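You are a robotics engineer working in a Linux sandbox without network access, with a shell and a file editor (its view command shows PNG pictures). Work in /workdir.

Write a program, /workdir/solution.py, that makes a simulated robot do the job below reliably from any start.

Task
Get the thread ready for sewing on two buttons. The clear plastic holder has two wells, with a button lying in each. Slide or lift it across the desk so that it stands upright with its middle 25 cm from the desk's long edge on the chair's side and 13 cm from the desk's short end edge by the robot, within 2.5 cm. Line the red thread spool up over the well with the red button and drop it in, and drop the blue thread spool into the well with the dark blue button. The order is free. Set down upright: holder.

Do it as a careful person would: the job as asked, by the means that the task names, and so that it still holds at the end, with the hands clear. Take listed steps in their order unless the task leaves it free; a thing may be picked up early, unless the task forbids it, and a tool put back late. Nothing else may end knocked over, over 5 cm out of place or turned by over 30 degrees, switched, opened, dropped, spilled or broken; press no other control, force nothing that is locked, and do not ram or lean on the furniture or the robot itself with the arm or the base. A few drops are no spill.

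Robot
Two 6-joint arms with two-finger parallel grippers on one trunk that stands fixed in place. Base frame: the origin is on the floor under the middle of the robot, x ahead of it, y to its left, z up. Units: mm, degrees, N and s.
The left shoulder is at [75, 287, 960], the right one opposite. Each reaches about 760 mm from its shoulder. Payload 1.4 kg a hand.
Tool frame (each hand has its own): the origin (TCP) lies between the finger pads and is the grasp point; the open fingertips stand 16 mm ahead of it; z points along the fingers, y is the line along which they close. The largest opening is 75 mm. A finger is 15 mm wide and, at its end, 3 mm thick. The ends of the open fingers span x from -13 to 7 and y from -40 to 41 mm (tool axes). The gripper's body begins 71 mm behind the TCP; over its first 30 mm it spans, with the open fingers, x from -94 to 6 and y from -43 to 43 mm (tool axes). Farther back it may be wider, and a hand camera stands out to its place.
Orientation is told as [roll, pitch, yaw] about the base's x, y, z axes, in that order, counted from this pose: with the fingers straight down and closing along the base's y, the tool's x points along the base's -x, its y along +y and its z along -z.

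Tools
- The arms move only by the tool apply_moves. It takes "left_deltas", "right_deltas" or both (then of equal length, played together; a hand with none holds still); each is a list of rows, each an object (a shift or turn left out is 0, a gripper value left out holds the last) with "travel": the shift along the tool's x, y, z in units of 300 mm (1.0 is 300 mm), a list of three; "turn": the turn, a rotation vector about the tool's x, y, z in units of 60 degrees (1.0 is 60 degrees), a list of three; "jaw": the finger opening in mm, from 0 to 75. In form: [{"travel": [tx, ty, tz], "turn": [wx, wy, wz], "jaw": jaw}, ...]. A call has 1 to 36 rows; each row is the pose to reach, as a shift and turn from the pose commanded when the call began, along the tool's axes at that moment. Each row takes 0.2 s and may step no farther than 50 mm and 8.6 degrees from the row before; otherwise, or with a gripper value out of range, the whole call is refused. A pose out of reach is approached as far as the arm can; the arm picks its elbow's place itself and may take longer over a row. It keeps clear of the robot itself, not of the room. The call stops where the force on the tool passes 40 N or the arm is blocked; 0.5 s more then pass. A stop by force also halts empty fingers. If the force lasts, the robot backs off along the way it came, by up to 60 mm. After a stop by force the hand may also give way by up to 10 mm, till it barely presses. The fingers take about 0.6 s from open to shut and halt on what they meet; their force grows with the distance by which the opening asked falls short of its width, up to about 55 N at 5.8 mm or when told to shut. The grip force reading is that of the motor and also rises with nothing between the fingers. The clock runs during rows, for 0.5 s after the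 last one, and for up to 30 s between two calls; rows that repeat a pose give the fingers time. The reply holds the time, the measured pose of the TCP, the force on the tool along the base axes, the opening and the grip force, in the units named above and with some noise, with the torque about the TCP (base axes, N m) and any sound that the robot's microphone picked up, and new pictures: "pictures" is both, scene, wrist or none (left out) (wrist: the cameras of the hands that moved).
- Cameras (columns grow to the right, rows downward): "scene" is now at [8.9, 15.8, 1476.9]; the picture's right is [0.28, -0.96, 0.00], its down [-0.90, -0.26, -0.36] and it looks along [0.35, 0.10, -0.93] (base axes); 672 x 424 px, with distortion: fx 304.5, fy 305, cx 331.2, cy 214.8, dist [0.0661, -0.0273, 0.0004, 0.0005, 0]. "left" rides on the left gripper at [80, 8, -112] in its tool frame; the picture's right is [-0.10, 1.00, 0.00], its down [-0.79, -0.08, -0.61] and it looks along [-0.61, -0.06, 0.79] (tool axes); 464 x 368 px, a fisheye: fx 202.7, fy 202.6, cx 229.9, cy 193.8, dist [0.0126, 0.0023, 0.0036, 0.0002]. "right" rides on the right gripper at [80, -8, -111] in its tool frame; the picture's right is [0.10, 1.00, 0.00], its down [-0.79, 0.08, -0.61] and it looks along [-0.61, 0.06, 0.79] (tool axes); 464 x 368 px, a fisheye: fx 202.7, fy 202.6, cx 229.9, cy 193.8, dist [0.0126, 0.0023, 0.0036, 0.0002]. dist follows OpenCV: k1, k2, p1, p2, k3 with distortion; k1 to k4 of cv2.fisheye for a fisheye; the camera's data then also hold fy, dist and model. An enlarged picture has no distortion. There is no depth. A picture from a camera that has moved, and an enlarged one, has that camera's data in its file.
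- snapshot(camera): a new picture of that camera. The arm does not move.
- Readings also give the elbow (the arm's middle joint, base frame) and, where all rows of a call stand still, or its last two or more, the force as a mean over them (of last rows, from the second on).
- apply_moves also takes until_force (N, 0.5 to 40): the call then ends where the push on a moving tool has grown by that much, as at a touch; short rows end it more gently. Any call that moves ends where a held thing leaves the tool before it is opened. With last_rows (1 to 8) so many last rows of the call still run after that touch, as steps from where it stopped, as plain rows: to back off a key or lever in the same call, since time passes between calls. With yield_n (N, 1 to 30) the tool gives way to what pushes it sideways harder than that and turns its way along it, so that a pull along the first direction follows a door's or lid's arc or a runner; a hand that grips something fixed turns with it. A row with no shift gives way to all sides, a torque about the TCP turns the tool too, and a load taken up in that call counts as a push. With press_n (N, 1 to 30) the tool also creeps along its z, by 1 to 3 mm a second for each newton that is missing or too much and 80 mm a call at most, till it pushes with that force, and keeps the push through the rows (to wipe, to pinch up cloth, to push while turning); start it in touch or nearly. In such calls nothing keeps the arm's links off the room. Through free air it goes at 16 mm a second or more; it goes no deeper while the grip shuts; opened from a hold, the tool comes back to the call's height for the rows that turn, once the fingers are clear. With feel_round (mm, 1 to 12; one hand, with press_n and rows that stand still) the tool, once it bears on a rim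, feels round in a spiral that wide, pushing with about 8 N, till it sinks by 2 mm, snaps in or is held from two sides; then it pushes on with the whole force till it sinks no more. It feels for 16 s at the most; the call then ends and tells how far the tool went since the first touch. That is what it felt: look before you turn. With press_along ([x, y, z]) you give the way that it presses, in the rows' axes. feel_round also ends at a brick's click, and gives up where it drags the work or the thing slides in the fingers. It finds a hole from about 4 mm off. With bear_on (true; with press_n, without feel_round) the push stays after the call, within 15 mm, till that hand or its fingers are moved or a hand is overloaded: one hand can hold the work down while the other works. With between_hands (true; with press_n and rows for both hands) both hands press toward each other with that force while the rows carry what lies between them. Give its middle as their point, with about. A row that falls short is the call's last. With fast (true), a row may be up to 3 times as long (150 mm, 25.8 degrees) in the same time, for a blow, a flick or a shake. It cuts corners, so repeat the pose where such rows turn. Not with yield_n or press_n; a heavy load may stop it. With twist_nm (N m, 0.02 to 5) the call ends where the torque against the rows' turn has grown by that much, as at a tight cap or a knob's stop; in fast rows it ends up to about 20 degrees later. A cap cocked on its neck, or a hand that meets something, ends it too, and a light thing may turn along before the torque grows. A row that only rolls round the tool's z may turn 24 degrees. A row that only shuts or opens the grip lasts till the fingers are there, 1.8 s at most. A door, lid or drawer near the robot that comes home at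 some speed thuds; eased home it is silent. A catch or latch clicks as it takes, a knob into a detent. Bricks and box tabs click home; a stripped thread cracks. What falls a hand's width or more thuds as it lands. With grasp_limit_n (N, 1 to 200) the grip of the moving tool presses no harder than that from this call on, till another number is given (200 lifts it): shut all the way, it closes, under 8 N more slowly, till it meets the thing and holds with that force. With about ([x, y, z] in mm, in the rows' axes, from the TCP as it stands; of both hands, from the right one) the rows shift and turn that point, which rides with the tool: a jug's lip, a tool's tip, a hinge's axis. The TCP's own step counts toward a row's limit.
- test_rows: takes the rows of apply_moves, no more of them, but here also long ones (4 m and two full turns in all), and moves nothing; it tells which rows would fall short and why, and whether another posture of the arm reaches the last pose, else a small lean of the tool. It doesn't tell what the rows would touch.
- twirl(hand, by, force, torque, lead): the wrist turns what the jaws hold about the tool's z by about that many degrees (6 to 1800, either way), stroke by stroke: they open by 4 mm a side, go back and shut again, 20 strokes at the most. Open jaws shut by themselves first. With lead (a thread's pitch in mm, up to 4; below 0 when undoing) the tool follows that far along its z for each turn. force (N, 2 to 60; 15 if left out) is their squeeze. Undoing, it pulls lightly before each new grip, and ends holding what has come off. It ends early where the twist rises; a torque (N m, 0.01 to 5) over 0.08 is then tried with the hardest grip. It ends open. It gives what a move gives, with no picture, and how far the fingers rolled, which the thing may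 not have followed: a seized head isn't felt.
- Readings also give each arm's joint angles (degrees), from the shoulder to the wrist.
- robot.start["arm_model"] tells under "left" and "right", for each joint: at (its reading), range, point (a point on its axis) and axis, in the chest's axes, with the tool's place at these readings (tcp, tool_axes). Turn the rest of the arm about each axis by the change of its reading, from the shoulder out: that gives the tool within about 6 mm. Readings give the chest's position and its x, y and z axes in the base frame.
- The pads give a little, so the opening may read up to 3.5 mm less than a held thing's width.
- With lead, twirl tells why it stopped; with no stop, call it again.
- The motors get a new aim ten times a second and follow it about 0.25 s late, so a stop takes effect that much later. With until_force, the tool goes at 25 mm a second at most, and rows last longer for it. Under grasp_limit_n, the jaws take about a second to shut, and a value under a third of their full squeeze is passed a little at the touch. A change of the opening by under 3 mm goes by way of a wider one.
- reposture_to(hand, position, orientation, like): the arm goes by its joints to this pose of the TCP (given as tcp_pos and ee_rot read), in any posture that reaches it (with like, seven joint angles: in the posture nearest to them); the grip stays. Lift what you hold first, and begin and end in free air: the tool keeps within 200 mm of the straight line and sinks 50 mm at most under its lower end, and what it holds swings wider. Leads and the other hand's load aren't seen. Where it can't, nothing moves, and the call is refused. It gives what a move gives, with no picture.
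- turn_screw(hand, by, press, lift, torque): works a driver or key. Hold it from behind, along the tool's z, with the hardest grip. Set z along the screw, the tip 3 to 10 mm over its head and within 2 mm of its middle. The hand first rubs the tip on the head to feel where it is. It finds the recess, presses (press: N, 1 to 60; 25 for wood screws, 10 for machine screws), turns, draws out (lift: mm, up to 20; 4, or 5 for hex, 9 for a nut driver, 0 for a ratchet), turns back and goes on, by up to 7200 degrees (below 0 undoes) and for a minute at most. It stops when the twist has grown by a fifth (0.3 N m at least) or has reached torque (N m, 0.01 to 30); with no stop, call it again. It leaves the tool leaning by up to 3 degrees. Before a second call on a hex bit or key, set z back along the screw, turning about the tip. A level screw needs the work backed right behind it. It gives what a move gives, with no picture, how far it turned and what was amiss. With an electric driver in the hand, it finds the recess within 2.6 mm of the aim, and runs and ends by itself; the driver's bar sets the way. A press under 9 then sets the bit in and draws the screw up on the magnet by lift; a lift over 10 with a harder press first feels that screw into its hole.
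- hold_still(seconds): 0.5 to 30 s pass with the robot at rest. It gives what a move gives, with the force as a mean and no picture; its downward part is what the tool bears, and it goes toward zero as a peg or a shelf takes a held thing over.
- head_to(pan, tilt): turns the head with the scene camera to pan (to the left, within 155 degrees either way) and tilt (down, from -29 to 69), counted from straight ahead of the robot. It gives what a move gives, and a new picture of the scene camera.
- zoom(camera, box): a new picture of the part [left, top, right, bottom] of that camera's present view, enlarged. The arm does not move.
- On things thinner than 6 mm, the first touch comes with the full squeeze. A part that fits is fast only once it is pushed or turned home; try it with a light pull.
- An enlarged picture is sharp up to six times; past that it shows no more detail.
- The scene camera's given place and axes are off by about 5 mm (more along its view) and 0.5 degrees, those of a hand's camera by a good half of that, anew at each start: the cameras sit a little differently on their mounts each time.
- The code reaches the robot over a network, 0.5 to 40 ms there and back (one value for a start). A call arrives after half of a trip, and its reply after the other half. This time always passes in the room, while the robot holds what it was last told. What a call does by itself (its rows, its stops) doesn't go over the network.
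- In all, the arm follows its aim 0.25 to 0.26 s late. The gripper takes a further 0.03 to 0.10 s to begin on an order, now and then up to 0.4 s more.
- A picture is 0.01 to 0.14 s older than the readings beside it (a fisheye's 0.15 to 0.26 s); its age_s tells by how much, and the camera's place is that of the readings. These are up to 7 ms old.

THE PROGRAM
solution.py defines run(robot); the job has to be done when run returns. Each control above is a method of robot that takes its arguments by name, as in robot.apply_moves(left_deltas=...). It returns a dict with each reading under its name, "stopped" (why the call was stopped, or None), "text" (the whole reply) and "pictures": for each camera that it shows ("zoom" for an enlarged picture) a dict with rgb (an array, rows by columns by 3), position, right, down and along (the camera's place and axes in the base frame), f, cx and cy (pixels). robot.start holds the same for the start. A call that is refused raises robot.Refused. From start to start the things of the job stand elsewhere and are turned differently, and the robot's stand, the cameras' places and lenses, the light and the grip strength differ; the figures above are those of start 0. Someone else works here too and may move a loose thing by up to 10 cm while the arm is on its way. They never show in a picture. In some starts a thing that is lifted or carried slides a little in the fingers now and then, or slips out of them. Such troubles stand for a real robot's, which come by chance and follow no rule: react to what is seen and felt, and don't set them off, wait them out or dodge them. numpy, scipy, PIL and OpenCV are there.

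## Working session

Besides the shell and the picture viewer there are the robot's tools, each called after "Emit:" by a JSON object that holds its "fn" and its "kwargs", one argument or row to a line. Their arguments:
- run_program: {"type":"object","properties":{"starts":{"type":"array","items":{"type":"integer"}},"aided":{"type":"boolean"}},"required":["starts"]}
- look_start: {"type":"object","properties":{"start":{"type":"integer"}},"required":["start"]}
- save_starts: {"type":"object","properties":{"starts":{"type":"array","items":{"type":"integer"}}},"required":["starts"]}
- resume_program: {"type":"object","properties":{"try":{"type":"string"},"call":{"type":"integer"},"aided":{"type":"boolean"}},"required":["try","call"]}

Start 0 reads:
time: 0.0
left_tcp_pos: [253.3, 100.8, 1030.9]
left_ee_rot: [-0.4, 0.1, 0.0]
left_force: [-0.3, -0.6, 0.8]
left_wrist_torque: [0.0, -0.02, 0.0]
left_width: 75.1
left_grip_force: 0.1
left_joint angles: [39.8, 9.1, 0.0, 83.1, 87.6, 89.7, 39.8]
left_elbow: [106.2, 261.3, 1219.6]
right_tcp_pos: [264.7, -457.6, 1029.3]
right_ee_rot: [-0.4, -0.1, -0.2]
right_force: [0.3, -0.7, -0.1]
right_wrist_torque: [0.0, -0.01, -0.01]
right_width: 74.9
right_grip_force: 0.0
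right_joint angles: [-32.2, 5.5, 0.0, 87.5, 86.6, 90.3, -32.1]
right_elbow: [99.6, -327.9, 1223.1]
chest position: [-0.0, 0.1, 960.0]
chest axes: [[1.0, 0.0, 0.0], [0.0, 1.0, 0.0], [0.0, 0.0, 1.0]]
head pan, tilt: [16.0, 68.8]
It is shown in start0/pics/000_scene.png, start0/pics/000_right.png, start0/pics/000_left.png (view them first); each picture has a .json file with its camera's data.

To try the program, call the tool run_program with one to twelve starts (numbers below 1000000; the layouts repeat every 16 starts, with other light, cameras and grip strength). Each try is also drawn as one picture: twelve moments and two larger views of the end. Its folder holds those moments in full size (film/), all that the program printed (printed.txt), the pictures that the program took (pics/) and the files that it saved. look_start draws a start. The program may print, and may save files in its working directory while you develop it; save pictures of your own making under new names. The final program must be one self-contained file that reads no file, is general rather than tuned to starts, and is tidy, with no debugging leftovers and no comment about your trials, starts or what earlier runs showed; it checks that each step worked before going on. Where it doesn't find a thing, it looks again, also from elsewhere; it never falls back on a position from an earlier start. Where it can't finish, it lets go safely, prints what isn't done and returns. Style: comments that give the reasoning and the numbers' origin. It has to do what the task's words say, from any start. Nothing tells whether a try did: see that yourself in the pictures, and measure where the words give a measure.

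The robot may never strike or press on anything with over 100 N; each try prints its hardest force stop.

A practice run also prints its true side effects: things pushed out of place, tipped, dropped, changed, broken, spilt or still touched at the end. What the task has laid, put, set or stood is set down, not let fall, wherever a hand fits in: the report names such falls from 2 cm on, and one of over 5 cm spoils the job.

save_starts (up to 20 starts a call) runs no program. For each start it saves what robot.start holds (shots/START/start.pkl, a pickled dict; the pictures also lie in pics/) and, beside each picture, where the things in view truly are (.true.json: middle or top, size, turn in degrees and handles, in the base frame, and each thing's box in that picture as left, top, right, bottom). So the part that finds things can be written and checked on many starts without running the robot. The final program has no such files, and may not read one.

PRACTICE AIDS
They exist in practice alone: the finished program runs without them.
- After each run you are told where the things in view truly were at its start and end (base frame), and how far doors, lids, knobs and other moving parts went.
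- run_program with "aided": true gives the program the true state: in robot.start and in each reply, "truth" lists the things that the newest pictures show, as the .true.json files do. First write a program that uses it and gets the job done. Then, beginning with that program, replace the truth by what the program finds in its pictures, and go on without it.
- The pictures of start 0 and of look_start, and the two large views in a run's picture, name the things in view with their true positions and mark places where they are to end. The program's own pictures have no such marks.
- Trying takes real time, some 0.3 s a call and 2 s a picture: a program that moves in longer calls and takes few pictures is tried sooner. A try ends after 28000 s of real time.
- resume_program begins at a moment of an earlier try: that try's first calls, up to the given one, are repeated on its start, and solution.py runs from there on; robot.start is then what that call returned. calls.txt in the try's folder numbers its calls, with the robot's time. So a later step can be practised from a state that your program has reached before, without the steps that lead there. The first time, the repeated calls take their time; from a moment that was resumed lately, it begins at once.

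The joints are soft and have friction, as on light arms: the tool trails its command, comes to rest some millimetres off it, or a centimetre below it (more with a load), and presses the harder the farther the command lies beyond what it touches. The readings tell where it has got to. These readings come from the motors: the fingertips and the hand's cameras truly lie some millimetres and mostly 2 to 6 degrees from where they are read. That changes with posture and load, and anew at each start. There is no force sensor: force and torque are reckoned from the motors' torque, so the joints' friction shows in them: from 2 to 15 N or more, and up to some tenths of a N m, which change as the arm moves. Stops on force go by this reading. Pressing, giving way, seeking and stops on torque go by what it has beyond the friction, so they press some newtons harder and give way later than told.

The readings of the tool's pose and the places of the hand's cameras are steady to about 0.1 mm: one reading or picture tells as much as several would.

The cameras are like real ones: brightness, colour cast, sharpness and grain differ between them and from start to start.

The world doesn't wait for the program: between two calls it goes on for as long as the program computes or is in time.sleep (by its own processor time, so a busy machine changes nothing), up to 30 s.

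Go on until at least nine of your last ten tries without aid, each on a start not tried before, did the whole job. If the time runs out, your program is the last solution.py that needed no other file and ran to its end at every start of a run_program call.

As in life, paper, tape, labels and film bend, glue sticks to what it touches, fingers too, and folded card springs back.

```bash
cd /workdir; ls -laR . | head -50; cat start0/pics/*.json; nproc; python3 -c "import cv2, scipy, numpy; print(cv2.__version__, scipy.__version__, numpy.__version__)"
```

```text
.:
total 16
drwxr-xr-x  4 agent agent 4096 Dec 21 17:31 .
drwxr-xr-x 22 root  root  4096 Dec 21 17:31 ..
drwxr-xr-x  2 agent agent 4096 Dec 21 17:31 pics
drwxr-xr-x  3 agent agent 4096 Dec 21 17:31 start0

./pics:
total 8
drwxr-xr-x 2 agent agent 4096 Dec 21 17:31 .
drwxr-xr-x 4 agent agent 4096 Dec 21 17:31 ..

./start0:
total 12
drwxr-xr-x 3 agent agent 4096 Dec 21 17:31 .
drwxr-xr-x 4 agent agent 4096 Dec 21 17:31 ..
drwxr-xr-x 2 agent agent 4096 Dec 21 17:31 pics

./start0/pics:
total 784
drwxr-xr-x 2 agent agent   4096 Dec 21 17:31 .
drwxr-xr-x 3 agent agent   4096 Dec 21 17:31 ..
-rw-r--r-- 1 agent agent    272 Jan  1  1970 000_left.json
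-rw-r--r-- 1 agent agent 218182 Jan  1  1970 000_left.png
-rw-r--r-- 1 agent agent    270 Jan  1  1970 000_right.json
-rw-r--r-- 1 agent agent 205362 Jan  1  1970 000_right.png
-rw-r--r-- 1 agent agent    268 Jan  1  1970 000_scene.json
-rw-r--r-- 1 agent agent 351349 Jan  1  1970 000_scene.png
{"position": [172.7, 109.9, 1142.0], "right": [0.0963, 0.9954, -0.0072], "down": [0.7882, -0.0719, 0.6112], "along": [0.608, -0.0646, -0.7914], "f": 202.7, "cx": 229.9, "cy": 193.8, "fy": 202.6, "dist": [0.0126, 0.0023, 0.0036, 0.0002], "model": "fisheye", "age_s": 0.194}{"position": [184.5, -465.0, 1140.7], "right": [-0.0955, 0.9954, -0.0073], "down": [0.7862, 0.08, 0.6128], "along": [0.6106, 0.0528, -0.7902], "f": 202.7, "cx": 229.9, "cy": 193.8, "fy": 202.6, "dist": [0.0126, 0.0023, 0.0036, 0.0002], "model": "fisheye", "age_s": 0.18}{"position": [8.9, 15.8, 1476.9], "right": [0.2764, -0.961, 0.0], "down": [-0.8957, -0.2576, -0.3624], "along": [0.3482, 0.1002, -0.932], "f": 304.5, "cx": 331.2, "cy": 214.8, "fy": 305.0, "dist": [0.0661, -0.0273, 0.0004, 0.0005, 0], "model": "radial", "age_s": 0.04}2
4.12.0 1.16.1 2.3.5
```

View /workdir/start0/pics/000_scene.png

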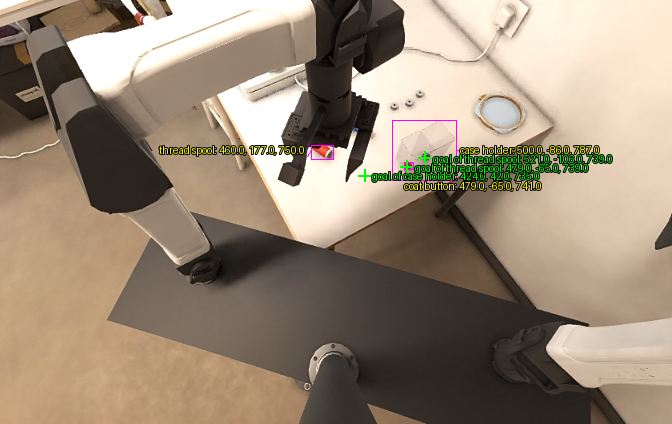

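View /workdir/start0/pics/000_right.png

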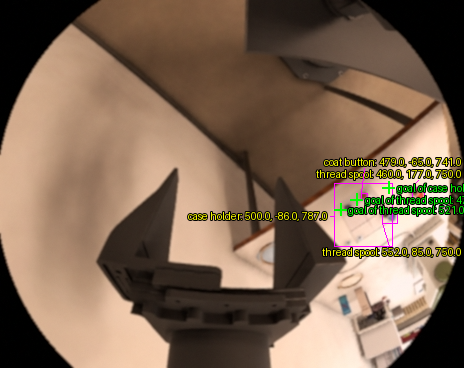

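View /workdir/start0/pics/000_left.png

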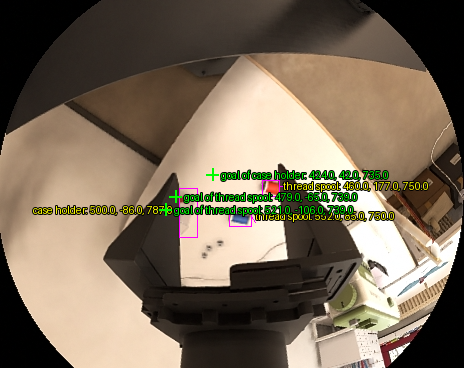

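Emit:
{"fn": "save_starts", "kwargs": {
  "starts": [0,1,2,3,4,5,6,7,8,9,10,11,12,13,14,15]
}}

```text
shots/0: start.pkl, pics/000_scene.true.json, pics/000_right.true.json, pics/000_left.true.json
shots/1: start.pkl, pics/000_scene.true.json, pics/000_right.true.json, pics/000_left.true.json
shots/2: start.pkl, pics/000_scene.true.json, pics/000_right.true.json, pics/000_left.true.json
shots/3: start.pkl, pics/000_scene.true.json, pics/000_right.true.json, pics/000_left.true.json
shots/4: start.pkl, pics/000_scene.true.json, pics/000_right.true.json, pics/000_left.true.json
shots/5: start.pkl, pics/000_scene.true.json, pics/000_right.true.json, pics/000_left.true.json
shots/6: start.pkl, pics/000_scene.true.json, pics/000_right.true.json, pics/000_left.true.json
shots/7: start.pkl, pics/000_scene.true.json, pics/000_right.true.json, pics/000_left.true.json
shots/8: start.pkl, pics/000_scene.true.json, pics/000_right.true.json, pics/000_left.true.json
shots/9: start.pkl, pics/000_scene.true.json, pics/000_right.true.json, pics/000_left.true.json
shots/10: start.pkl, pics/000_scene.true.json, pics/000_right.true.json, pics/000_left.true.json
shots/11: start.pkl, pics/000_scene.true.json, pics/000_right.true.json, pics/000_left.true.json
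shots/12: start.pkl, pics/000_scene.true.json, pics/000_right.true.json, pics/000_left.true.json
shots/13: start.pkl, pics/000_scene.true.json, pics/000_right.true.json, pics/000_left.true.json
shots/14: start.pkl, pics/000_scene.true.json, pics/000_right.true.json, pics/000_left.true.json
shots/15: start.pkl, pics/000_scene.true.json, pics/000_right.true.json, pics/000_left.true.json
```

```bash
cd /workdir; ls -R shots/0; cat shots/0/pics/*true.json; python3 -c "
import pickle
s=pickle.load(open('shots/0/start.pkl','rb'))
for k,v in s.items():
    if k=='pictures':
        for c,p in v.items(): print(c,{a:(b if a!='rgb' else b.shape) for a,b in p.items()})
    else: print(k,repr(v))
"
```

```text
shots/0:
pics
start.pkl

shots/0/pics:
000_left.json
000_left.png
000_left.true.json
000_right.json
000_right.png
000_right.true.json
000_scene.json
000_scene.png
000_scene.true.json
{"time_s": 0.0, "things": [{"name": "case holder", "centre": [500.0, -86.0, 787.0], "size": [118.0, 66.0, 105.0], "yaw": -45.0, "tilt": 0, "foot_top_z": [735.0, 840.0], "box": [179, 188, 197, 237]}, {"name": "sewing desk right end", "top": [474.0, 163.0, 735.0], "size": [340.0, 360.0], "yaw": -45.0}, {"name": "thread spool", "centre": [460.0, 177.0, 750.0], "size": [30.0, 30.0, 56.0], "yaw": -60.0, "tilt": 90, "foot_top_z": [735.0, 765.0], "box": [262, 180, 279, 196]}, {"name": "case holder first cell", "top": [479.0, -65.0, 739.0], "size": [53.0, 60.0], "yaw": -45.0}, {"name": "thread spool", "centre": [552.0, 85.0, 750.0], "size": [30.0, 30.0, 56.0], "yaw": -60.0, "tilt": 90, "foot_top_z": [735.0, 765.0], "box": [229, 211, 251, 226]}, {"name": "case holder second cell", "top": [521.0, -106.0, 739.0], "size": [53.0, 60.0], "yaw": -45.0}, {"name": "coat button", "centre": [479.0, -65.0, 741.0],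 "size": [22.0, 21.0, 4.0], "yaw": -45.0, "tilt": 0, "foot_top_z": [739.0, 743.0]}]}{"time_s": 0.0, "things": [{"name": "case holder", "centre": [500.0, -86.0, 787.0], "size": [118.0, 66.0, 105.0], "yaw": -45.0, "tilt": 0, "foot_top_z": [735.0, 840.0], "box": [334, 183, 392, 246]}, {"name": "sewing desk right end", "top": [474.0, 163.0, 735.0], "size": [340.0, 360.0], "yaw": -45.0}, {"name": "thread spool", "centre": [460.0, 177.0, 750.0], "size": [30.0, 30.0, 56.0], "yaw": -60.0, "tilt": 90, "foot_top_z": [735.0, 765.0], "box": [412, 187, 424, 201]}, {"name": "case holder first cell", "top": [479.0, -65.0, 739.0], "size": [53.0, 60.0], "yaw": -45.0}, {"name": "thread spool", "centre": [552.0, 85.0, 750.0], "size": [30.0, 30.0, 56.0], "yaw": -60.0, "tilt": 90, "foot_top_z": [735.0, 765.0], "box": [382, 209, 397, 223]}, {"name": "case holder second cell", "top": [521.0, -106.0, 739.0], "size": [53.0, 60.0], "yaw": -45.0}, {"name": "coat button", "centre": [479.0, -65.0, 741.0], "size": [22.0, 21.0, 4.0], "yaw": -45.0, "tilt": 0, "foot_top_z": [739.0, 743.0], "box": [361, 193, 367, 199]}]}{"time_s": 0.0, "things": [{"name": "case holder", "centre": [500.0, -86.0, 787.0], "size": [118.0, 66.0, 105.0], "yaw": -45.0, "tilt": 0, "foot_top_z": [735.0, 840.0], "box": [392, 120, 456, 180]}, {"name": "sewing desk right end", "top": [474.0, 163.0, 735.0], "size": [340.0, 360.0], "yaw": -45.0}, {"name": "thread spool", "centre": [460.0, 177.0, 750.0], "size": [30.0, 30.0, 56.0], "yaw": -60.0, "tilt": 90, "foot_top_z": [735.0, 765.0], "box": [311, 145, 333, 159]}, {"name": "case holder first cell", "top": [479.0, -65.0, 739.0], "size": [53.0, 60.0], "yaw": -45.0}, {"name": "thread spool", "centre": [552.0, 85.0, 750.0], "size": [30.0, 30.0, 56.0], "yaw": -60.0, "tilt": 90, "foot_top_z":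 [735.0, 765.0]}, {"name": "case holder second cell", "top": [521.0, -106.0, 739.0], "size": [53.0, 60.0], "yaw": -45.0}, {"name": "coat button", "centre": [479.0, -65.0, 741.0], "size": [22.0, 21.0, 4.0], "yaw": -45.0, "tilt": 0, "foot_top_z": [739.0, 743.0], "box": [404, 162, 413, 169]}]}stopped None
text 'time: 0.0\nleft_tcp_pos: [253.3, 100.8, 1030.9]\nleft_ee_rot: [-0.4, 0.1, 0.0]\nleft_force: [-0.3, -0.6, 0.8]\nleft_wrist_torque: [0.0, -0.02, 0.0]\nleft_width: 75.1\nleft_grip_force: 0.1\nleft_joint angles: [39.8, 9.1, 0.0, 83.1, 87.6, 89.7, 39.8]\nleft_elbow: [106.2, 261.3, 1219.6]\nright_tcp_pos: [264.7, -457.6, 1029.3]\nright_ee_rot: [-0.4, -0.1, -0.2]\nright_force: [0.3, -0.7, -0.1]\nright_wrist_torque: [0.0, -0.01, -0.01]\nright_width: 74.9\nright_grip_force: 0.0\nright_joint angles: [-32.2, 5.5, 0.0, 87.5, 86.6, 90.3, -32.1]\nright_elbow: [99.6, -327.9, 1223.1]\nchest position: [-0.0, 0.1, 960.0]\nchest axes: [[1.0, 0.0, 0.0], [0.0, 1.0, 0.0], [0.0, 0.0, 1.0]]\nhead pan, tilt: [16.0, 68.8]'
time 0.0
left_tcp_pos [253.3, 100.8, 1030.9]
left_ee_rot [-0.4, 0.1, 0.0]
left_force [-0.3, -0.6, 0.8]
left_wrist_torque [0.0, -0.02, 0.0]
left_width 75.1
left_grip_force 0.1
left_joint angles [39.8, 9.1, 0.0, 83.1, 87.6, 89.7, 39.8]
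left_elbow [106.2, 261.3, 1219.6]
right_tcp_pos [264.7, -457.6, 1029.3]
right_ee_rot [-0.4, -0.1, -0.2]
right_force [0.3, -0.7, -0.1]
right_wrist_torque [0.0, -0.01, -0.01]
right_width 74.9
right_grip_force 0.0
right_joint angles [-32.2, 5.5, 0.0, 87.5, 86.6, 90.3, -32.1]
right_elbow [99.6, -327.9, 1223.1]
chest position [-0.0, 0.1, 960.0]
chest axes [[1.0, 0.0, 0.0], [0.0, 1.0, 0.0], [0.0, 0.0, 1.0]]
head pan, tilt [16.0, 68.8]
scene {'position': array([   8.9,   15.8, 1476.9]), 'right': array([ 0.2764, -0.961 ,  0.    ]), 'down': array([-0.8957, -0.2576, -0.3624]), 'along': array([ 0.3482,  0.1002, -0.932 ]), 'f': 304.5, 'cx': 331.2, 'cy': 214.8, 'fy': 305.0, 'dist': array([ 0.0661, -0.0273,  0.0004,  0.0005,  0.    ]), 'model': 'radial', 'age_s': 0.04, 'rgb': (424, 672, 3)}
right {'position': array([ 184.5, -465. , 1140.7]), 'right': array([-0.0955,  0.9954, -0.0073]), 'down': array([0.7862, 0.08  , 0.6128]), 'along': array([ 0.6106,  0.0528, -0.7902]), 'f': 202.7, 'cx': 229.9, 'cy': 193.8, 'fy': 202.6, 'dist': array([0.0126, 0.0023, 0.0036, 0.0002]), 'model': 'fisheye', 'age_s': 0.18, 'rgb': (368, 464, 3)}
left {'position': array([ 172.7,  109.9, 1142. ]), 'right': array([ 0.0963,  0.9954, -0.0072]), 'down': array([ 0.7882, -0.0719,  0.6112]), 'along': array([ 0.608 , -0.0646, -0.7914]), 'f': 202.7, 'cx': 229.9, 'cy': 193.8, 'fy': 202.6, 'dist': array([0.0126, 0.0023, 0.0036, 0.0002]), 'model': 'fisheye', 'age_s': 0.194, 'rgb': (368, 464, 3)}
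arm_model {'left': {'at': [39.79, 9.11, 0.0, 83.09, 87.61, 89.66, 39.82], 'range': [[-148.0, 173.0], [-88.0, 118.0], [0.0, 0.0], [2.0, 175.0], [-88.0, 88.0], [2.0, 178.0], [-118.0, 118.0]], 'point': [[60.0, 300.0, -40.9], [75.4, 287.2, 0.0], [75.4, 287.2, 0.0], [107.5, 260.4, 260.7], [297.3, 102.3, 311.2], [327.9, 76.9, 237.4], [297.5, 101.9, 201.9]], 'axis': [[0.0, 0.0, -1.0], [0.64, 0.7684, 0.0], [0.0, 0.0, 0.0], [0.64, 0.7684, 0.0], [0.64, 0.7684, 0.0], [0.7684, -0.64, 0.0033], [0.0012, 0.0066, 1.0]], 'slides': [False, False, False, False, False, False, False], 'tcp': [253.4, 101.0, 71.0], 'tool_axes': [[-1.0, -0.0005, 0.0012], [-0.0005, 1.0, -0.0066], [-0.0012, -0.0066, -1.0]]}, 'right': {'at': [-32.22, 5.52, 0.0, 87.5, 86.65, 90.27, -32.05], 'range': [[-148.0, 173.0], [-88.0, 118.0], [0.0, 0.0], [2.0, 175.0], [-88.0, 88.0], [2.0, 178.0], [-118.0, 118.0]], 'point': [[60.0, -300.0, -40.9], [76.9, -310.6, 0.0], [76.9, -310.6, 0.0], [98.4, -324.2, 262.8], [308.1, -456.3, 309.8], [341.8, -477.6, 236.0], [308.5, -456.8, 200.5]], 'axis': [[0.0, 0.0, 1.0], [0.5331, 0.846, 0.0], [0.0, 0.0, 0.0], [0.5331, 0.846, 0.0], [0.5331, 0.846, 0.0], [-0.846, 0.5331, -0.0059], [0.0024, -0.0071, -1.0]], 'slides': [False, False, False, False, False, False, False], 'tcp': [264.8, -457.6, 69.4], 'tool_axes': [[-1.0, 0.0029, -0.0024], [0.0029, 1.0, -0.0071], [0.0024, -0.0071, -1.0]]}}
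```

```bash
cd /workdir; cat > summ.py <<'E'
import pickle,json,sys,glob
for i in map(int,sys.argv[1:]):
    s=pickle.load(open(f'shots/{i}/start.pkl','rb'))
    print('==',i,s['left_tcp_pos'],s['left_ee_rot'],s['right_tcp_pos'],s['head pan, tilt'],s['chest position'],s['pictures']['scene']['position'], s['pictures']['scene']['f'])
    seen=set()
    for c in ['scene','left','right']:
        for t in json.load(open(f'shots/{i}/pics/000_{c}.true.json'))['things']:
            t.pop('box',None)
            k=json.dumps(t)
            if k not in seen:
                seen.add(k); print('   ',t['name'],t.get('centre',t.get('top')),t['size'],t['yaw'],t.get('tilt'))
E
python3 summ.py $(seq 0 15)
python3 -c "
from PIL import Image
for k in range(4):
    im=Image.new('RGB',(672*2,424*2))
    for j in range(4):
        im.paste(Image.open(f'shots/{k*4+j}/pics/000_scene.png'),(672*(j%2),424*(j//2)))
    im.save(f'pics/m{k}.png')
"
```

```text
== 0 [253.3, 100.8, 1030.9] [-0.4, 0.1, 0.0] [264.7, -457.6, 1029.3] [16.0, 68.8] [-0.0, 0.1, 960.0] [   8.9   15.8 1476.9] 304.5
    case holder [500.0, -86.0, 787.0] [118.0, 66.0, 105.0] -45.0 0
    sewing desk right end [474.0, 163.0, 735.0] [340.0, 360.0] -45.0 None
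    thread spool [460.0, 177.0, 750.0] [30.0, 30.0, 56.0] -60.0 90
    case holder first cell [479.0, -65.0, 739.0] [53.0, 60.0] -45.0 None
    thread spool [552.0, 85.0, 750.0] [30.0, 30.0, 56.0] -60.0 90
    case holder second cell [521.0, -106.0, 739.0] [53.0, 60.0] -45.0 None
    coat button [479.0, -65.0, 741.0] [22.0, 21.0, 4.0] -45.0 0
== 1 [245.7, 116.1, 1031.8] [-0.5, 0.1, -0.1] [255.9, -467.4, 1029.5] [23.4, 61.1] [0.2, 0.1, 960.0] [  15.6   26.7 1485.2] 268.6
    case holder [603.0, -138.0, 787.0] [118.0, 66.0, 105.0] -45.0 0
    sewing desk right end [474.0, 163.0, 735.0] [340.0, 360.0] -45.0 None
    thread spool [460.0, 177.0, 750.0] [30.0, 30.0, 56.0] -60.0 90
    case holder first cell [582.0, -117.0, 739.0] [53.0, 60.0] -45.0 None
    thread spool [552.0, 85.0, 750.0] [30.0, 30.0, 56.0] -60.0 90
== 2 [268.0, 80.9, 1026.2] [-2.5, -2.3, 0.0] [267.5, -454.8, 1028.7] [10.1, 60.8] [0.1, 0.1, 960.1] [  20.4   11.8 1485.6] 328.3
    case holder [472.0, -67.0, 787.0] [118.0, 66.0, 105.0] -45.0 0
    sewing desk right end [544.0, 163.0, 735.0] [340.0, 360.0] -45.0 None
    thread spool [530.0, 177.0, 750.0] [30.0, 30.0, 56.0] -60.0 90
    case holder first cell [451.0, -46.0, 739.0] [53.0, 60.0] -45.0 None
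    thread spool [622.0, 85.0, 750.0] [30.0, 30.0, 56.0] -60.0 90
    case holder second cell [493.0, -88.0, 739.0] [53.0, 60.0] -45.0 None
    coat button [451.0, -46.0, 741.0] [22.0, 21.0, 4.0] -45.0 0
== 3 [304.4, 300.4, 1032.6] [-0.4, 0.4, 0.0] [241.9, -487.0, 1032.6] [9.6, 53.3] [-0.1, -0.1, 959.9] [  28.9   12.7 1495. ] 293.0
    case holder [521.0, -193.0, 787.0] [118.0, 66.0, 105.0] -45.0 0
    sewing desk right end [509.0, 127.0, 735.0] [340.0, 360.0] -45.0 None
    thread spool [495.0, 142.0, 750.0] [30.0, 30.0, 56.0] -60.0 90
    case holder first cell [500.0, -172.0, 739.0] [53.0, 60.0] -45.0 None
    thread spool [587.0, 50.0, 750.0] [30.0, 30.0, 56.0] -60.0 90
    case holder second cell [542.0, -214.0, 739.0] [53.0, 60.0] -45.0 NoneTraceback (most recent call last):
  File "/workdir/summ.py", line 11, in <module>
    seen.add(k); print('   ',t['name'],t.get('centre',t.get('top')),t['size'],t['yaw'],t.get('tilt'))
                                                                    ~^^^^^^^^
KeyError: 'size'
```

View /workdir/pics/m0.png

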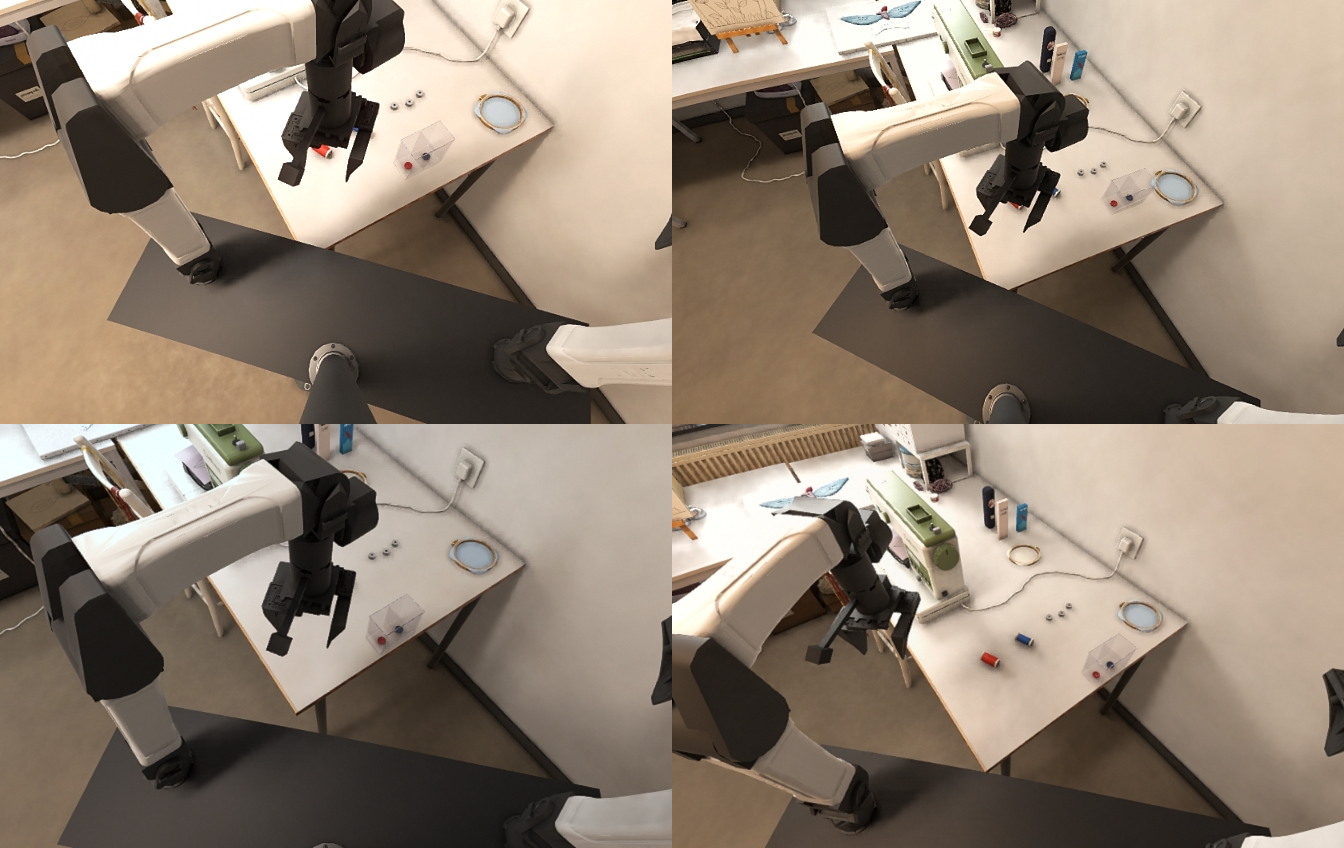

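View /workdir/pics/m1.png

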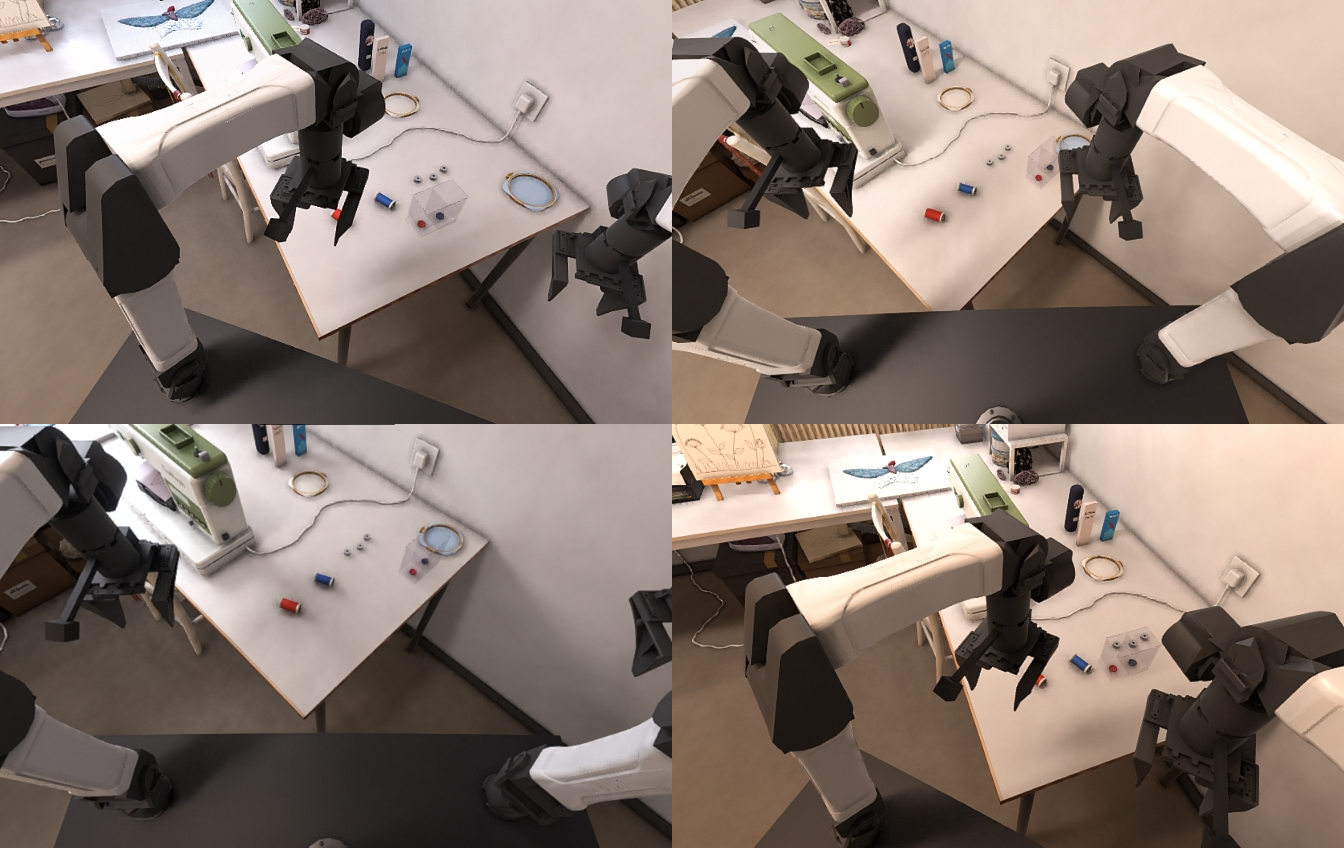

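View /workdir/pics/m2.png

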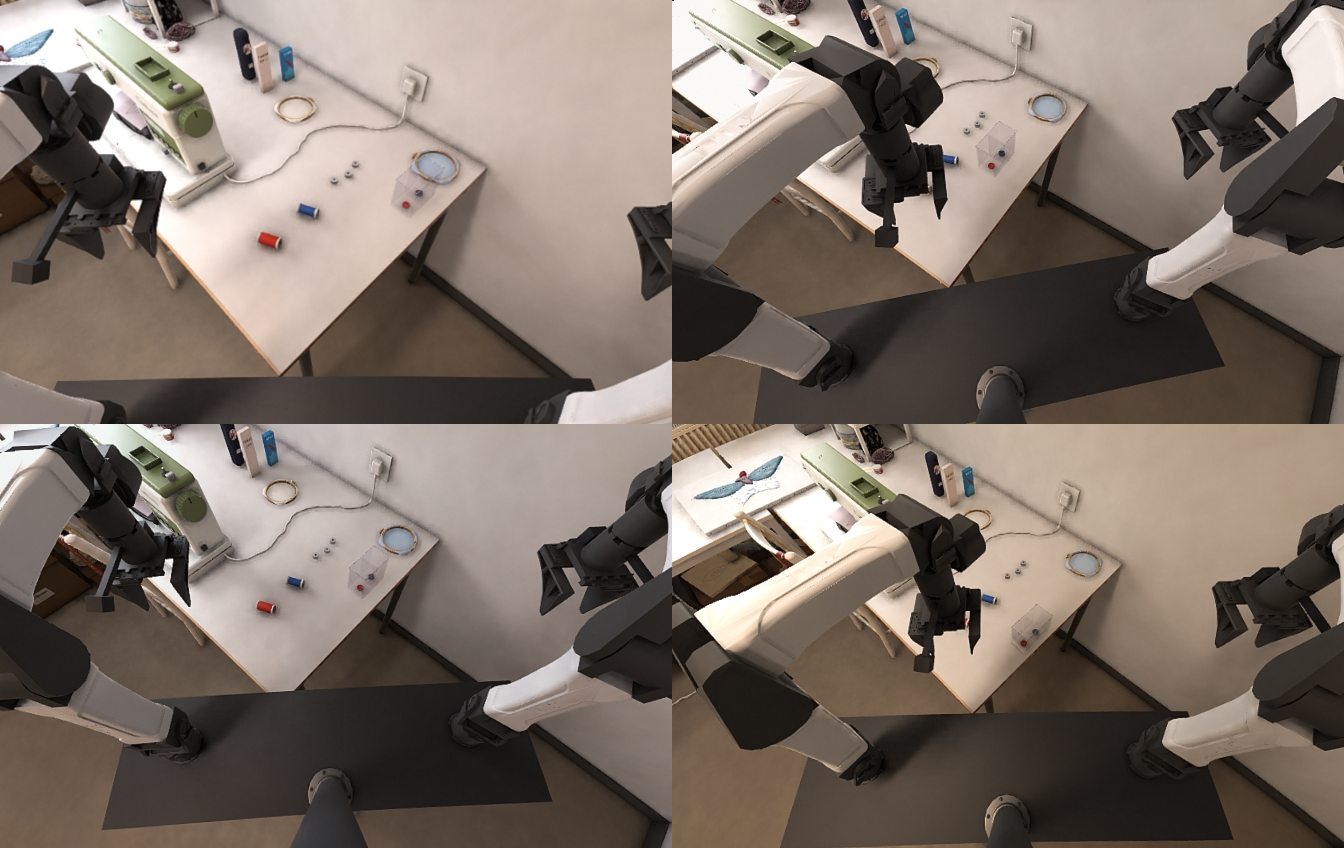

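View /workdir/pics/m3.png

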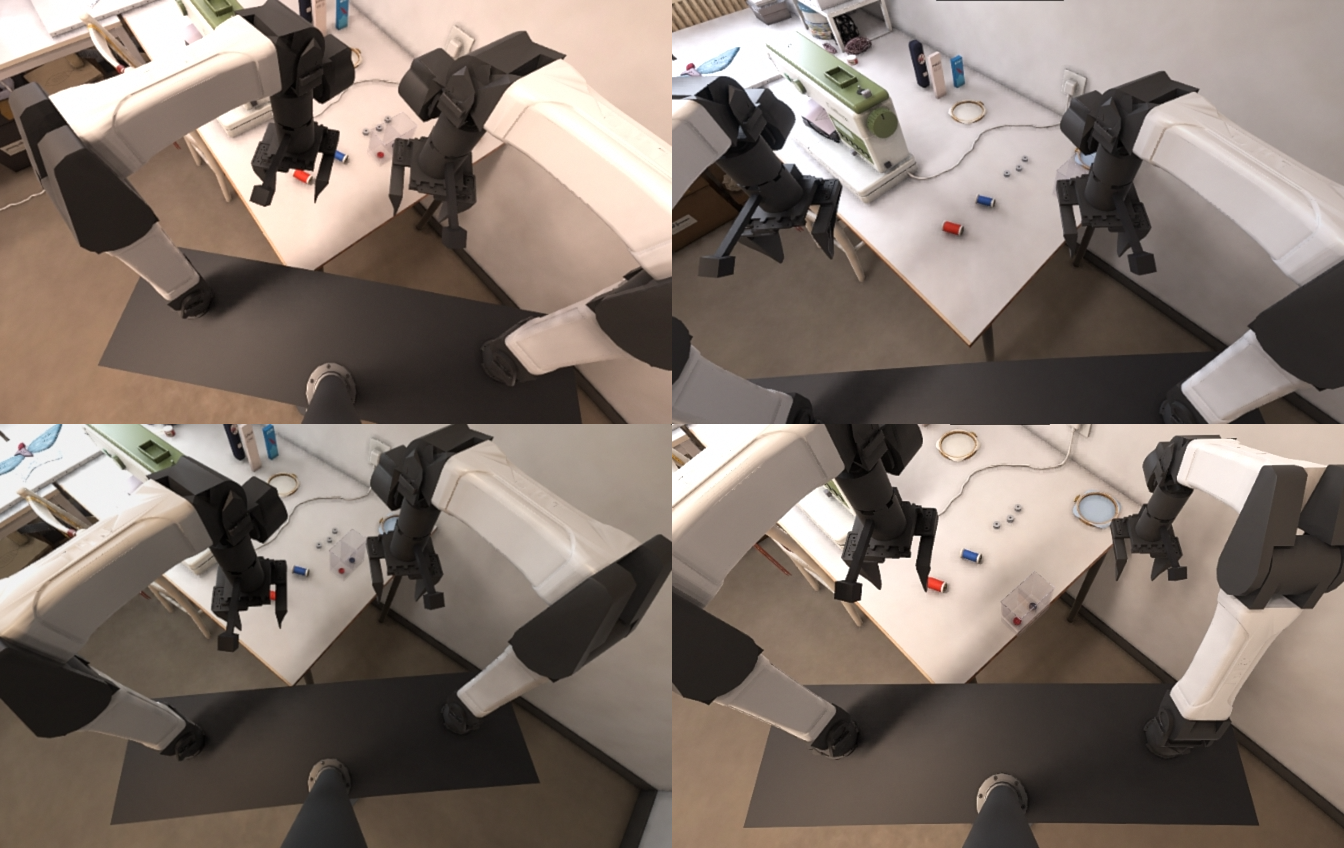

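```bash
cd /workdir; cat > summ.py <<'E'
import pickle,json,sys,glob
for i in map(int,sys.argv[1:]):
    s=pickle.load(open(f'shots/{i}/start.pkl','rb'))
    print('==',i,s['left_tcp_pos'],s['right_tcp_pos'],s['head pan, tilt'],s['pictures']['scene']['f'])
    seen=set()
    out=[]
    for c in ['scene','left','right']:
        for t in json.load(open(f'shots/{i}/pics/000_{c}.true.json'))['things']:
            t.pop('box',None)
            k=json.dumps(t)
            if k not in seen:
                seen.add(k)
                if 'cell' in t['name']: continue
                out.append('%s %s %s'%(t['name'][:14],[int(v) for v in t.get('centre',t.get('top',[]))],t.get('yaw')))
    print('   ','; '.join(sorted(out)))
E
python3 summ.py $(seq 0 15); grep -o '{"name": "[^"]*"' -h shots/*/pics/*true.json | sort | uniq -c; python3 -c "
import json
for t in json.load(open('shots/3/pics/000_scene.true.json'))['things']: print(t)"
```

```text
== 0 [253.3, 100.8, 1030.9] [264.7, -457.6, 1029.3] [16.0, 68.8] 304.5
    case holder [500, -86, 787] -45.0; coat button [479, -65, 741] -45.0; sewing desk ri [474, 163, 735] -45.0; thread spool [460, 177, 750] -60.0; thread spool [552, 85, 750] -60.0
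== 1 [245.7, 116.1, 1031.8] [255.9, -467.4, 1029.5] [23.4, 61.1] 268.6
    case holder [603, -138, 787] -45.0; sewing desk ri [474, 163, 735] -45.0; thread spool [460, 177, 750] -60.0; thread spool [552, 85, 750] -60.0
== 2 [268.0, 80.9, 1026.2] [267.5, -454.8, 1028.7] [10.1, 60.8] 328.3
    case holder [472, -67, 787] -45.0; coat button [451, -46, 741] -45.0; sewing desk ri [544, 163, 735] -45.0; thread spool [530, 177, 750] -60.0; thread spool [622, 85, 750] -60.0
== 3 [304.4, 300.4, 1032.6] [241.9, -487.0, 1032.6] [9.6, 53.3] 293.0
    bobbin winder  [708, 319, 1027] None; bobbin winder  [726, 338, 1023] None; case holder [521, -193, 787] -45.0; handwheel [688, 300, 957] None; sewing desk ri [509, 127, 735] -45.0; sewing machine [677, 325, 821] None; thread spool [495, 142, 750] -60.0; thread spool [587, 50, 750] -60.0
== 4 [295.9, 151.8, 1030.2] [397.1, -302.8, 884.5] [18.9, 54.1] 343.9
    case holder [605, -45, 787] -45.0; coat button [584, -24, 741] -45.0; coat button [626, -66, 741] -45.0; embroidery hoo [798, -283, 739] 55.0; sewing desk ri [544, 163, 735] -45.0; thread spool [530, 177, 750] -60.0; thread spool [622, 85, 750] -60.0
== 5 [306.1, 301.4, 1030.2] [282.4, -174.6, 1031.4] [-1.8, 59.4] 286.9
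    bobbin winder  [672, 354, 1027] None; bobbin winder  [691, 373, 1023] None; case holder [617, -165, 787] -45.0; coat button [596, -144, 741] -45.0; handwheel [653, 335, 957] None; sewing desk ri [474, 163, 735] -45.0; sewing machine [641, 360, 821] None; thread spool [460, 177, 750] -60.0; thread spool [552, 85, 750] -60.0
== 6 [306.2, 300.1, 1029.8] [227.5, -498.4, 1029.7] [0.0, 61.4] 319.8
    bobbin winder  [743, 284, 1027] None; case holder [680, -270, 787] -45.0; handwheel [724, 264, 957] None; sewing desk ri [544, 92, 735] -45.0; thread spool [530, 106, 750] -60.0; thread spool [622, 14, 750] -60.0
== 7 [286.7, 168.9, 1031.5] [254.7, -100.7, 1030.7] [25.7, 49.6] 349.3
    case holder [672, -18, 787] -45.0; sewing desk ri [544, 163, 735] -45.0; thread spool [530, 177, 750] -60.0; thread spool [622, 85, 750] -60.0
== 8 [303.6, 301.5, 1029.2] [237.0, -490.2, 1028.9] [-0.4, 53.9] 349.0
    bobbin winder  [708, 319, 1027] None; bobbin winder  [726, 337, 1023] None; case holder [633, -235, 787] -45.0; handwheel [688, 299, 957] None; sewing desk ri [509, 127, 735] -45.0; sewing machine [677, 325, 821] None; thread spool [495, 141, 750] -60.0; thread spool [587, 49, 750] -60.0
== 9 [257.7, 92.4, 1030.0] [255.8, -467.7, 1029.2] [-11.1, 64.8] 278.2
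    case holder [566, -101, 787] -45.0; coat button [546, -80, 741] -45.0; sewing desk ri [509, 127, 735] -45.0; thread spool [495, 141, 750] -60.0; thread spool [587, 49, 750] -60.0
== 10 [307.5, 300.4, 1030.9] [253.5, -470.3, 1030.3] [-3.2, 65.4] 267.8
    bobbin winder  [672, 355, 1027] None; bobbin winder  [691, 373, 1023] None; case holder [545, -149, 787] -45.0; handwheel [653, 335, 957] None; sewing desk ri [474, 163, 735] -45.0; sewing machine [641, 360, 821] None; thread spool [460, 177, 750] -60.0; thread spool [552, 85, 750] -60.0
== 11 [252.4, 102.3, 1031.1] [257.5, -465.5, 1030.0] [-0.8, 62.0] 256.6
    case holder [432, -88, 787] -45.0; coat button [411, -68, 741] -45.0; coat button [453, -109, 741] -45.0; sewing desk ri [509, 127, 735] -45.0; thread spool [495, 141, 750] -60.0; thread spool [587, 49, 750] -60.0
== 12 [250.3, 111.3, 1031.6] [253.8, -103.2, 1030.5] [10.4, 65.0] 291.5
    case holder [605, -63, 787] -45.0; coat button [584, -42, 741] -45.0; sewing desk ri [474, 163, 735] -45.0; thread spool [460, 177, 750] -60.0; thread spool [552, 85, 750] -60.0
== 13 [306.4, 299.3, 1030.9] [286.3, -172.9, 1031.3] [-2.9, 53.7] 320.5
    bobbin winder  [743, 284, 1027] None; case holder [665, -251, 787] -45.0; handwheel [724, 264, 957] None; sewing desk ri [544, 92, 735] -45.0; thread spool [530, 106, 750] -60.0; thread spool [622, 14, 750] -60.0
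== 14 [248.0, 111.7, 1031.2] [287.4, -167.5, 1031.6] [-4.8, 66.6] 260.5
    case holder [604, -113, 787] -45.0; coat button [583, -92, 741] -45.0; sewing desk ri [509, 127, 735] -45.0; thread spool [495, 142, 750] -60.0; thread spool [587, 50, 750] -60.0
== 15 [290.9, 166.0, 1031.0] [399.3, -297.1, 884.7] [-0.3, 68.8] 315.5
    bobbin [665, 14, 741] -45.0; bobbin [688, -26, 741] -45.0; bobbin [728, -49, 741] -45.0; bobbin winder  [672, 354, 1027] None; case holder [377, -62, 787] -45.0; coat button [356, -41, 741] -45.0; coat button [398, -82, 741] -45.0; embroidery hoo [727, -283, 739] 55.0; handwheel [653, 335, 957] None; sewing desk ri [474, 163, 735] -45.0; thread spool [460, 177, 750] -60.0; thread spool [552, 85, 750] -60.0
     21 {"name": "bobbin winder latch"
     12 {"name": "bobbin winder shaft"
      9 {"name": "bobbin"
     48 {"name": "case holder first cell"
     36 {"name": "case holder second cell"
     48 {"name": "case holder"
     36 {"name": "coat button"
      6 {"name": "embroidery hoop"
     21 {"name": "handwheel"
     48 {"name": "sewing desk right end"
     12 {"name": "sewing machine power switch"
     96 {"name": "thread spool"
{'name': 'case holder', 'centre': [521.0, -193.0, 787.0], 'size': [118.0, 66.0, 105.0], 'yaw': -45.0, 'tilt': 0, 'foot_top_z': [735.0, 840.0], 'box': [409, 208, 466, 264]}
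{'name': 'sewing desk right end', 'top': [509.0, 127.0, 735.0], 'size': [340.0, 360.0], 'yaw': -45.0}
{'name': 'thread spool', 'centre': [495.0, 142.0, 750.0], 'size': [30.0, 30.0, 56.0], 'yaw': -60.0, 'tilt': 90, 'foot_top_z': [735.0, 765.0], 'box': [308, 228, 328, 244]}
{'name': 'case holder first cell', 'top': [500.0, -172.0, 739.0], 'size': [53.0, 60.0], 'yaw': -45.0}
{'name': 'thread spool', 'centre': [587.0, 50.0, 750.0], 'size': [30.0, 30.0, 56.0], 'yaw': -60.0, 'tilt': 90, 'foot_top_z': [735.0, 765.0], 'box': [342, 208, 362, 224]}
{'name': 'case holder second cell', 'top': [542.0, -214.0, 739.0], 'size': [53.0, 60.0], 'yaw': -45.0}
{'name': 'handwheel', 'centre': [688.0, 300.0, 957.0], 'handles': [[686.0, 298.0, 957.0]], 'moves': 'turns', 'axis': [-0.71, -0.71, 0.0], 'pivot': [691.0, 302.0, 957.0], 'now': -0.0, 'shut_open': [0.0, 360.0], 'box': [261, 119, 287, 147]}
{'name': 'bobbin winder latch', 'centre': [708.0, 319.0, 1027.0], 'handles': [[708.0, 319.0, 1031.0]], 'moves': 'slides', 'axis': [0.71, 0.71, 0.0], 'now': 0.0, 'shut_open': [0.0, 7.0], 'box': [261, 103, 270, 111]}
{'name': 'bobbin winder shaft', 'centre': [726.0, 338.0, 1023.0], 'moves': 'turns', 'axis': [0.0, 0.0, 1.0], 'pivot': [726.0, 338.0, 1021.0], 'now': -0.0, 'shut_open': [0.0, 360.0], 'box': [257, 99, 265, 107]}
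{'name': 'sewing machine power switch', 'centre': [677.0, 325.0, 821.0], 'handles': [[673.0, 321.0, 821.0]], 'moves': 'slides', 'axis': [0.0, 0.0, 1.0], 'now': -0.0, 'shut_open': [0.0, 10.0], 'box': [270, 166, 276, 173]}
```

```bash
mkdir -p /workdir/dev; cd /workdir/dev; cat > kin.py <<'E'
import numpy as np, pickle
from scipy.spatial.transform import Rotation as Rot
R0=np.diag([-1.,1,-1])
def rv(v): return Rot.from_rotvec(np.asarray(v,float)).as_matrix()
def rotvec(R): return Rot.from_matrix(R).as_rotvec()
def rz(a): return rv([0,0,np.radians(a)])
def ry(a): return rv([0,np.radians(a),0])
def rx(a): return rv([np.radians(a),0,0])
class Kin:
    def __init__(s,start,side):
        m=start['arm_model'][side]; k=[0,1,3,4,5,6]
        s.at=np.radians(np.array(m['at'])[k]); s.rng=np.radians(np.array(m['range'])[k])
        C=np.array(start['chest axes']).T; c=np.array(start['chest position'])
        s.pt=np.array(m['point'])[k]@C.T+c; ax=np.array(m['axis'])[k]@C.T; s.ax=ax/np.linalg.norm(ax,axis=1)[:,None]
        s.tcp=C@np.array(m['tcp'])+c; s.R=Rot.from_matrix(C@np.array(m['tool_axes']).T).as_matrix()
        s.K=[np.array([[0,-a[2],a[1]],[a[2],0,-a[0]],[-a[1],a[0],0]]) for a in s.ax]
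    def fk(s,q,full=False):
        R=np.eye(3);t=np.zeros(3);P=[];A=[]
        for i in range(6):
            P.append(R@s.pt[i]+t);A.append(R@s.ax[i])
            d=q[i]-s.at[i];K=s.K[i];Q=np.eye(3)+np.sin(d)*K+(1-np.cos(d))*K@K
            t=t+R@(s.pt[i]-Q@s.pt[i]);R=R@Q
        if full: return R@s.tcp+t,R@s.R,np.array(P),np.array(A)
        return R@s.tcp+t,R@s.R
    def ik(s,p,R,q):
        q=np.array(q,float)
        for it in range(40):
            pp,RR,P,A=s.fk(q,True)
            e=np.r_[p-pp,200*rotvec(R@RR.T)]
            if np.abs(e).max()<.05: return q
            J=np.r_[np.cross(A,pp-P).T,200*A.T]
            d=J.T@np.linalg.solve(J@J.T+25*np.eye(6),e)
            d*=min(1,.5/np.abs(d).max())
            q=np.clip(q+d,s.rng[:,0],s.rng[:,1])
        return None
    def margin(s,q): return np.degrees(np.minimum(q-s.rng[:,0],s.rng[:,1]-q))
E
cat > t1.py <<'E'
from kin import *
s=pickle.load(open('../shots/0/start.pkl','rb'))
np.set_printoptions(precision=0,suppress=True,linewidth=200)
K={a:Kin(s,a) for a in('left','right')}
def sol(a,p,R):
    k=K[a]; b=k.pt[0]; az=np.arctan2(p[1]-b[1],p[0]-b[0])
    for j6 in (0,1.5,-1.5):
        q=k.ik(np.array(p,float),R,[az*k.ax[0][2],.9,1.7,.7,1.57,j6])
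        if q is not None: return np.degrees(q)
def pose(heading,tilt,roll=0):
    # heading: azimuth of -x tool; tilt>0: fingers point toward heading (back side down)
    return rz(heading)@rx(roll)@ry(-tilt)@R0
for name,p in [('red near',(460,177,752)),('red far',(530,106,752)),('blue near',(552,85,752)),('blue far',(622,14,752))]:
    for a in K:
        for h in (75,-105):
            for t in (-35,-15,0,15,35):
                for r in (0,10,-10,20,-20,30,-30):
                    q=sol(a,p,pose(h,t,r))
                    if q is not None:
                        print(name,a,h,t,r,q); break
E
python3 t1.py
```

```text
red near left 75 -35 0 [-1. 60. 82. 49. 56. 71.]
red near left 75 -15 0 [ 5. 51. 90. 42. 75. 80.]
red near left 75 0 0 [11. 47. 92. 41. 90. 86.]
red near left 75 15 0 [ 17.  47.  92.  42. 105.  92.]
red near left 75 35 0 [ 25.  51.  87.  49. 124. 102.]
red near left -105 -35 0 [ 34.  63.  77.  54. 123. -67.]
red near left -105 -15 0 [ 29.  52.  87.  44. 105. -76.]
red near left -105 0 0 [ 23.  48.  91.  41.  90. -82.]
red near left -105 15 0 [ 17.  46.  92.  41.  75. -88.]
red near left -105 35 0 [  9.  49.  90.  45.  55. -97.]
red near right 75 35 0 [ 47.  80.  31.  37.  75. -23.]
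red far left 75 -35 0 [ 8. 77. 46. 62. 55. 81.]
red far left 75 -15 0 [13. 69. 53. 58. 75. 88.]
red far left 75 0 0 [17. 67. 53. 60. 90. 92.]
red far left 75 15 0 [ 23.  69.  49.  65. 105.  98.]
red far left 75 35 0 [ 29.  80.  28.  82. 124. 107.]
red far left -105 -35 10 [ 37.  85.  29.  72. 126. -63.]
red far left -105 -15 0 [ 32.  81.  28.  75. 104. -73.]
red far left -105 0 0 [ 27.  71.  45.  64.  90. -78.]
red far left -105 15 0 [ 22.  67.  52.  59.  75. -82.]
red far left -105 35 0 [ 16.  67.  54.  58.  55. -89.]
red far right 75 35 -10 [ 40.  72.  47.  26.  78. -35.]
blue near left 75 -35 -10 [ 9. 74. 52. 47. 54. 83.]
blue near left 75 -15 0 [14. 81. 30. 70. 75. 89.]
blue near left 75 0 0 [19. 80. 26. 73. 90. 94.]
blue near left 75 15 -10 [ 24.  65.  57.  51. 106.  99.]
blue near left 75 35 -10 [ 31.  75.  39.  68. 126. 109.]
blue near left -105 -35 20 [ 38.  89.  23.  66. 130. -61.]
blue near left -105 -15 10 [ 33.  77.  37.  61. 107. -71.]
blue near left -105 0 10 [ 29.  67.  53.  50.  92. -76.]
blue near left -105 15 0 [ 24.  82.  21.  75.  75. -81.]
blue near left -105 35 0 [ 17.  78.  32.  69.  55. -87.]
blue near right 75 35 -10 [ 37.  74.  43.  29.  76. -37.]
blue far left 75 -35 -30 [15. 85. 36. 30. 55. 90.]
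blue far left 75 -15 -30 [20. 73. 53. 23. 77. 94.]
blue far left 75 0 -30 [24. 70. 54. 26. 95. 98.]
blue far left 75 15 -30 [ 29.  73.  47.  34. 112. 103.]
blue far left -105 0 30 [ 33.  79.  37.  36.  99. -74.]
blue far left -105 15 30 [ 29.  71.  52.  24.  82. -78.]
blue far left -105 35 20 [ 22.  86.  19.  50.  58. -82.]
blue far right 75 35 -20 [ 29.  75.  45.  23.  77. -48.]
```

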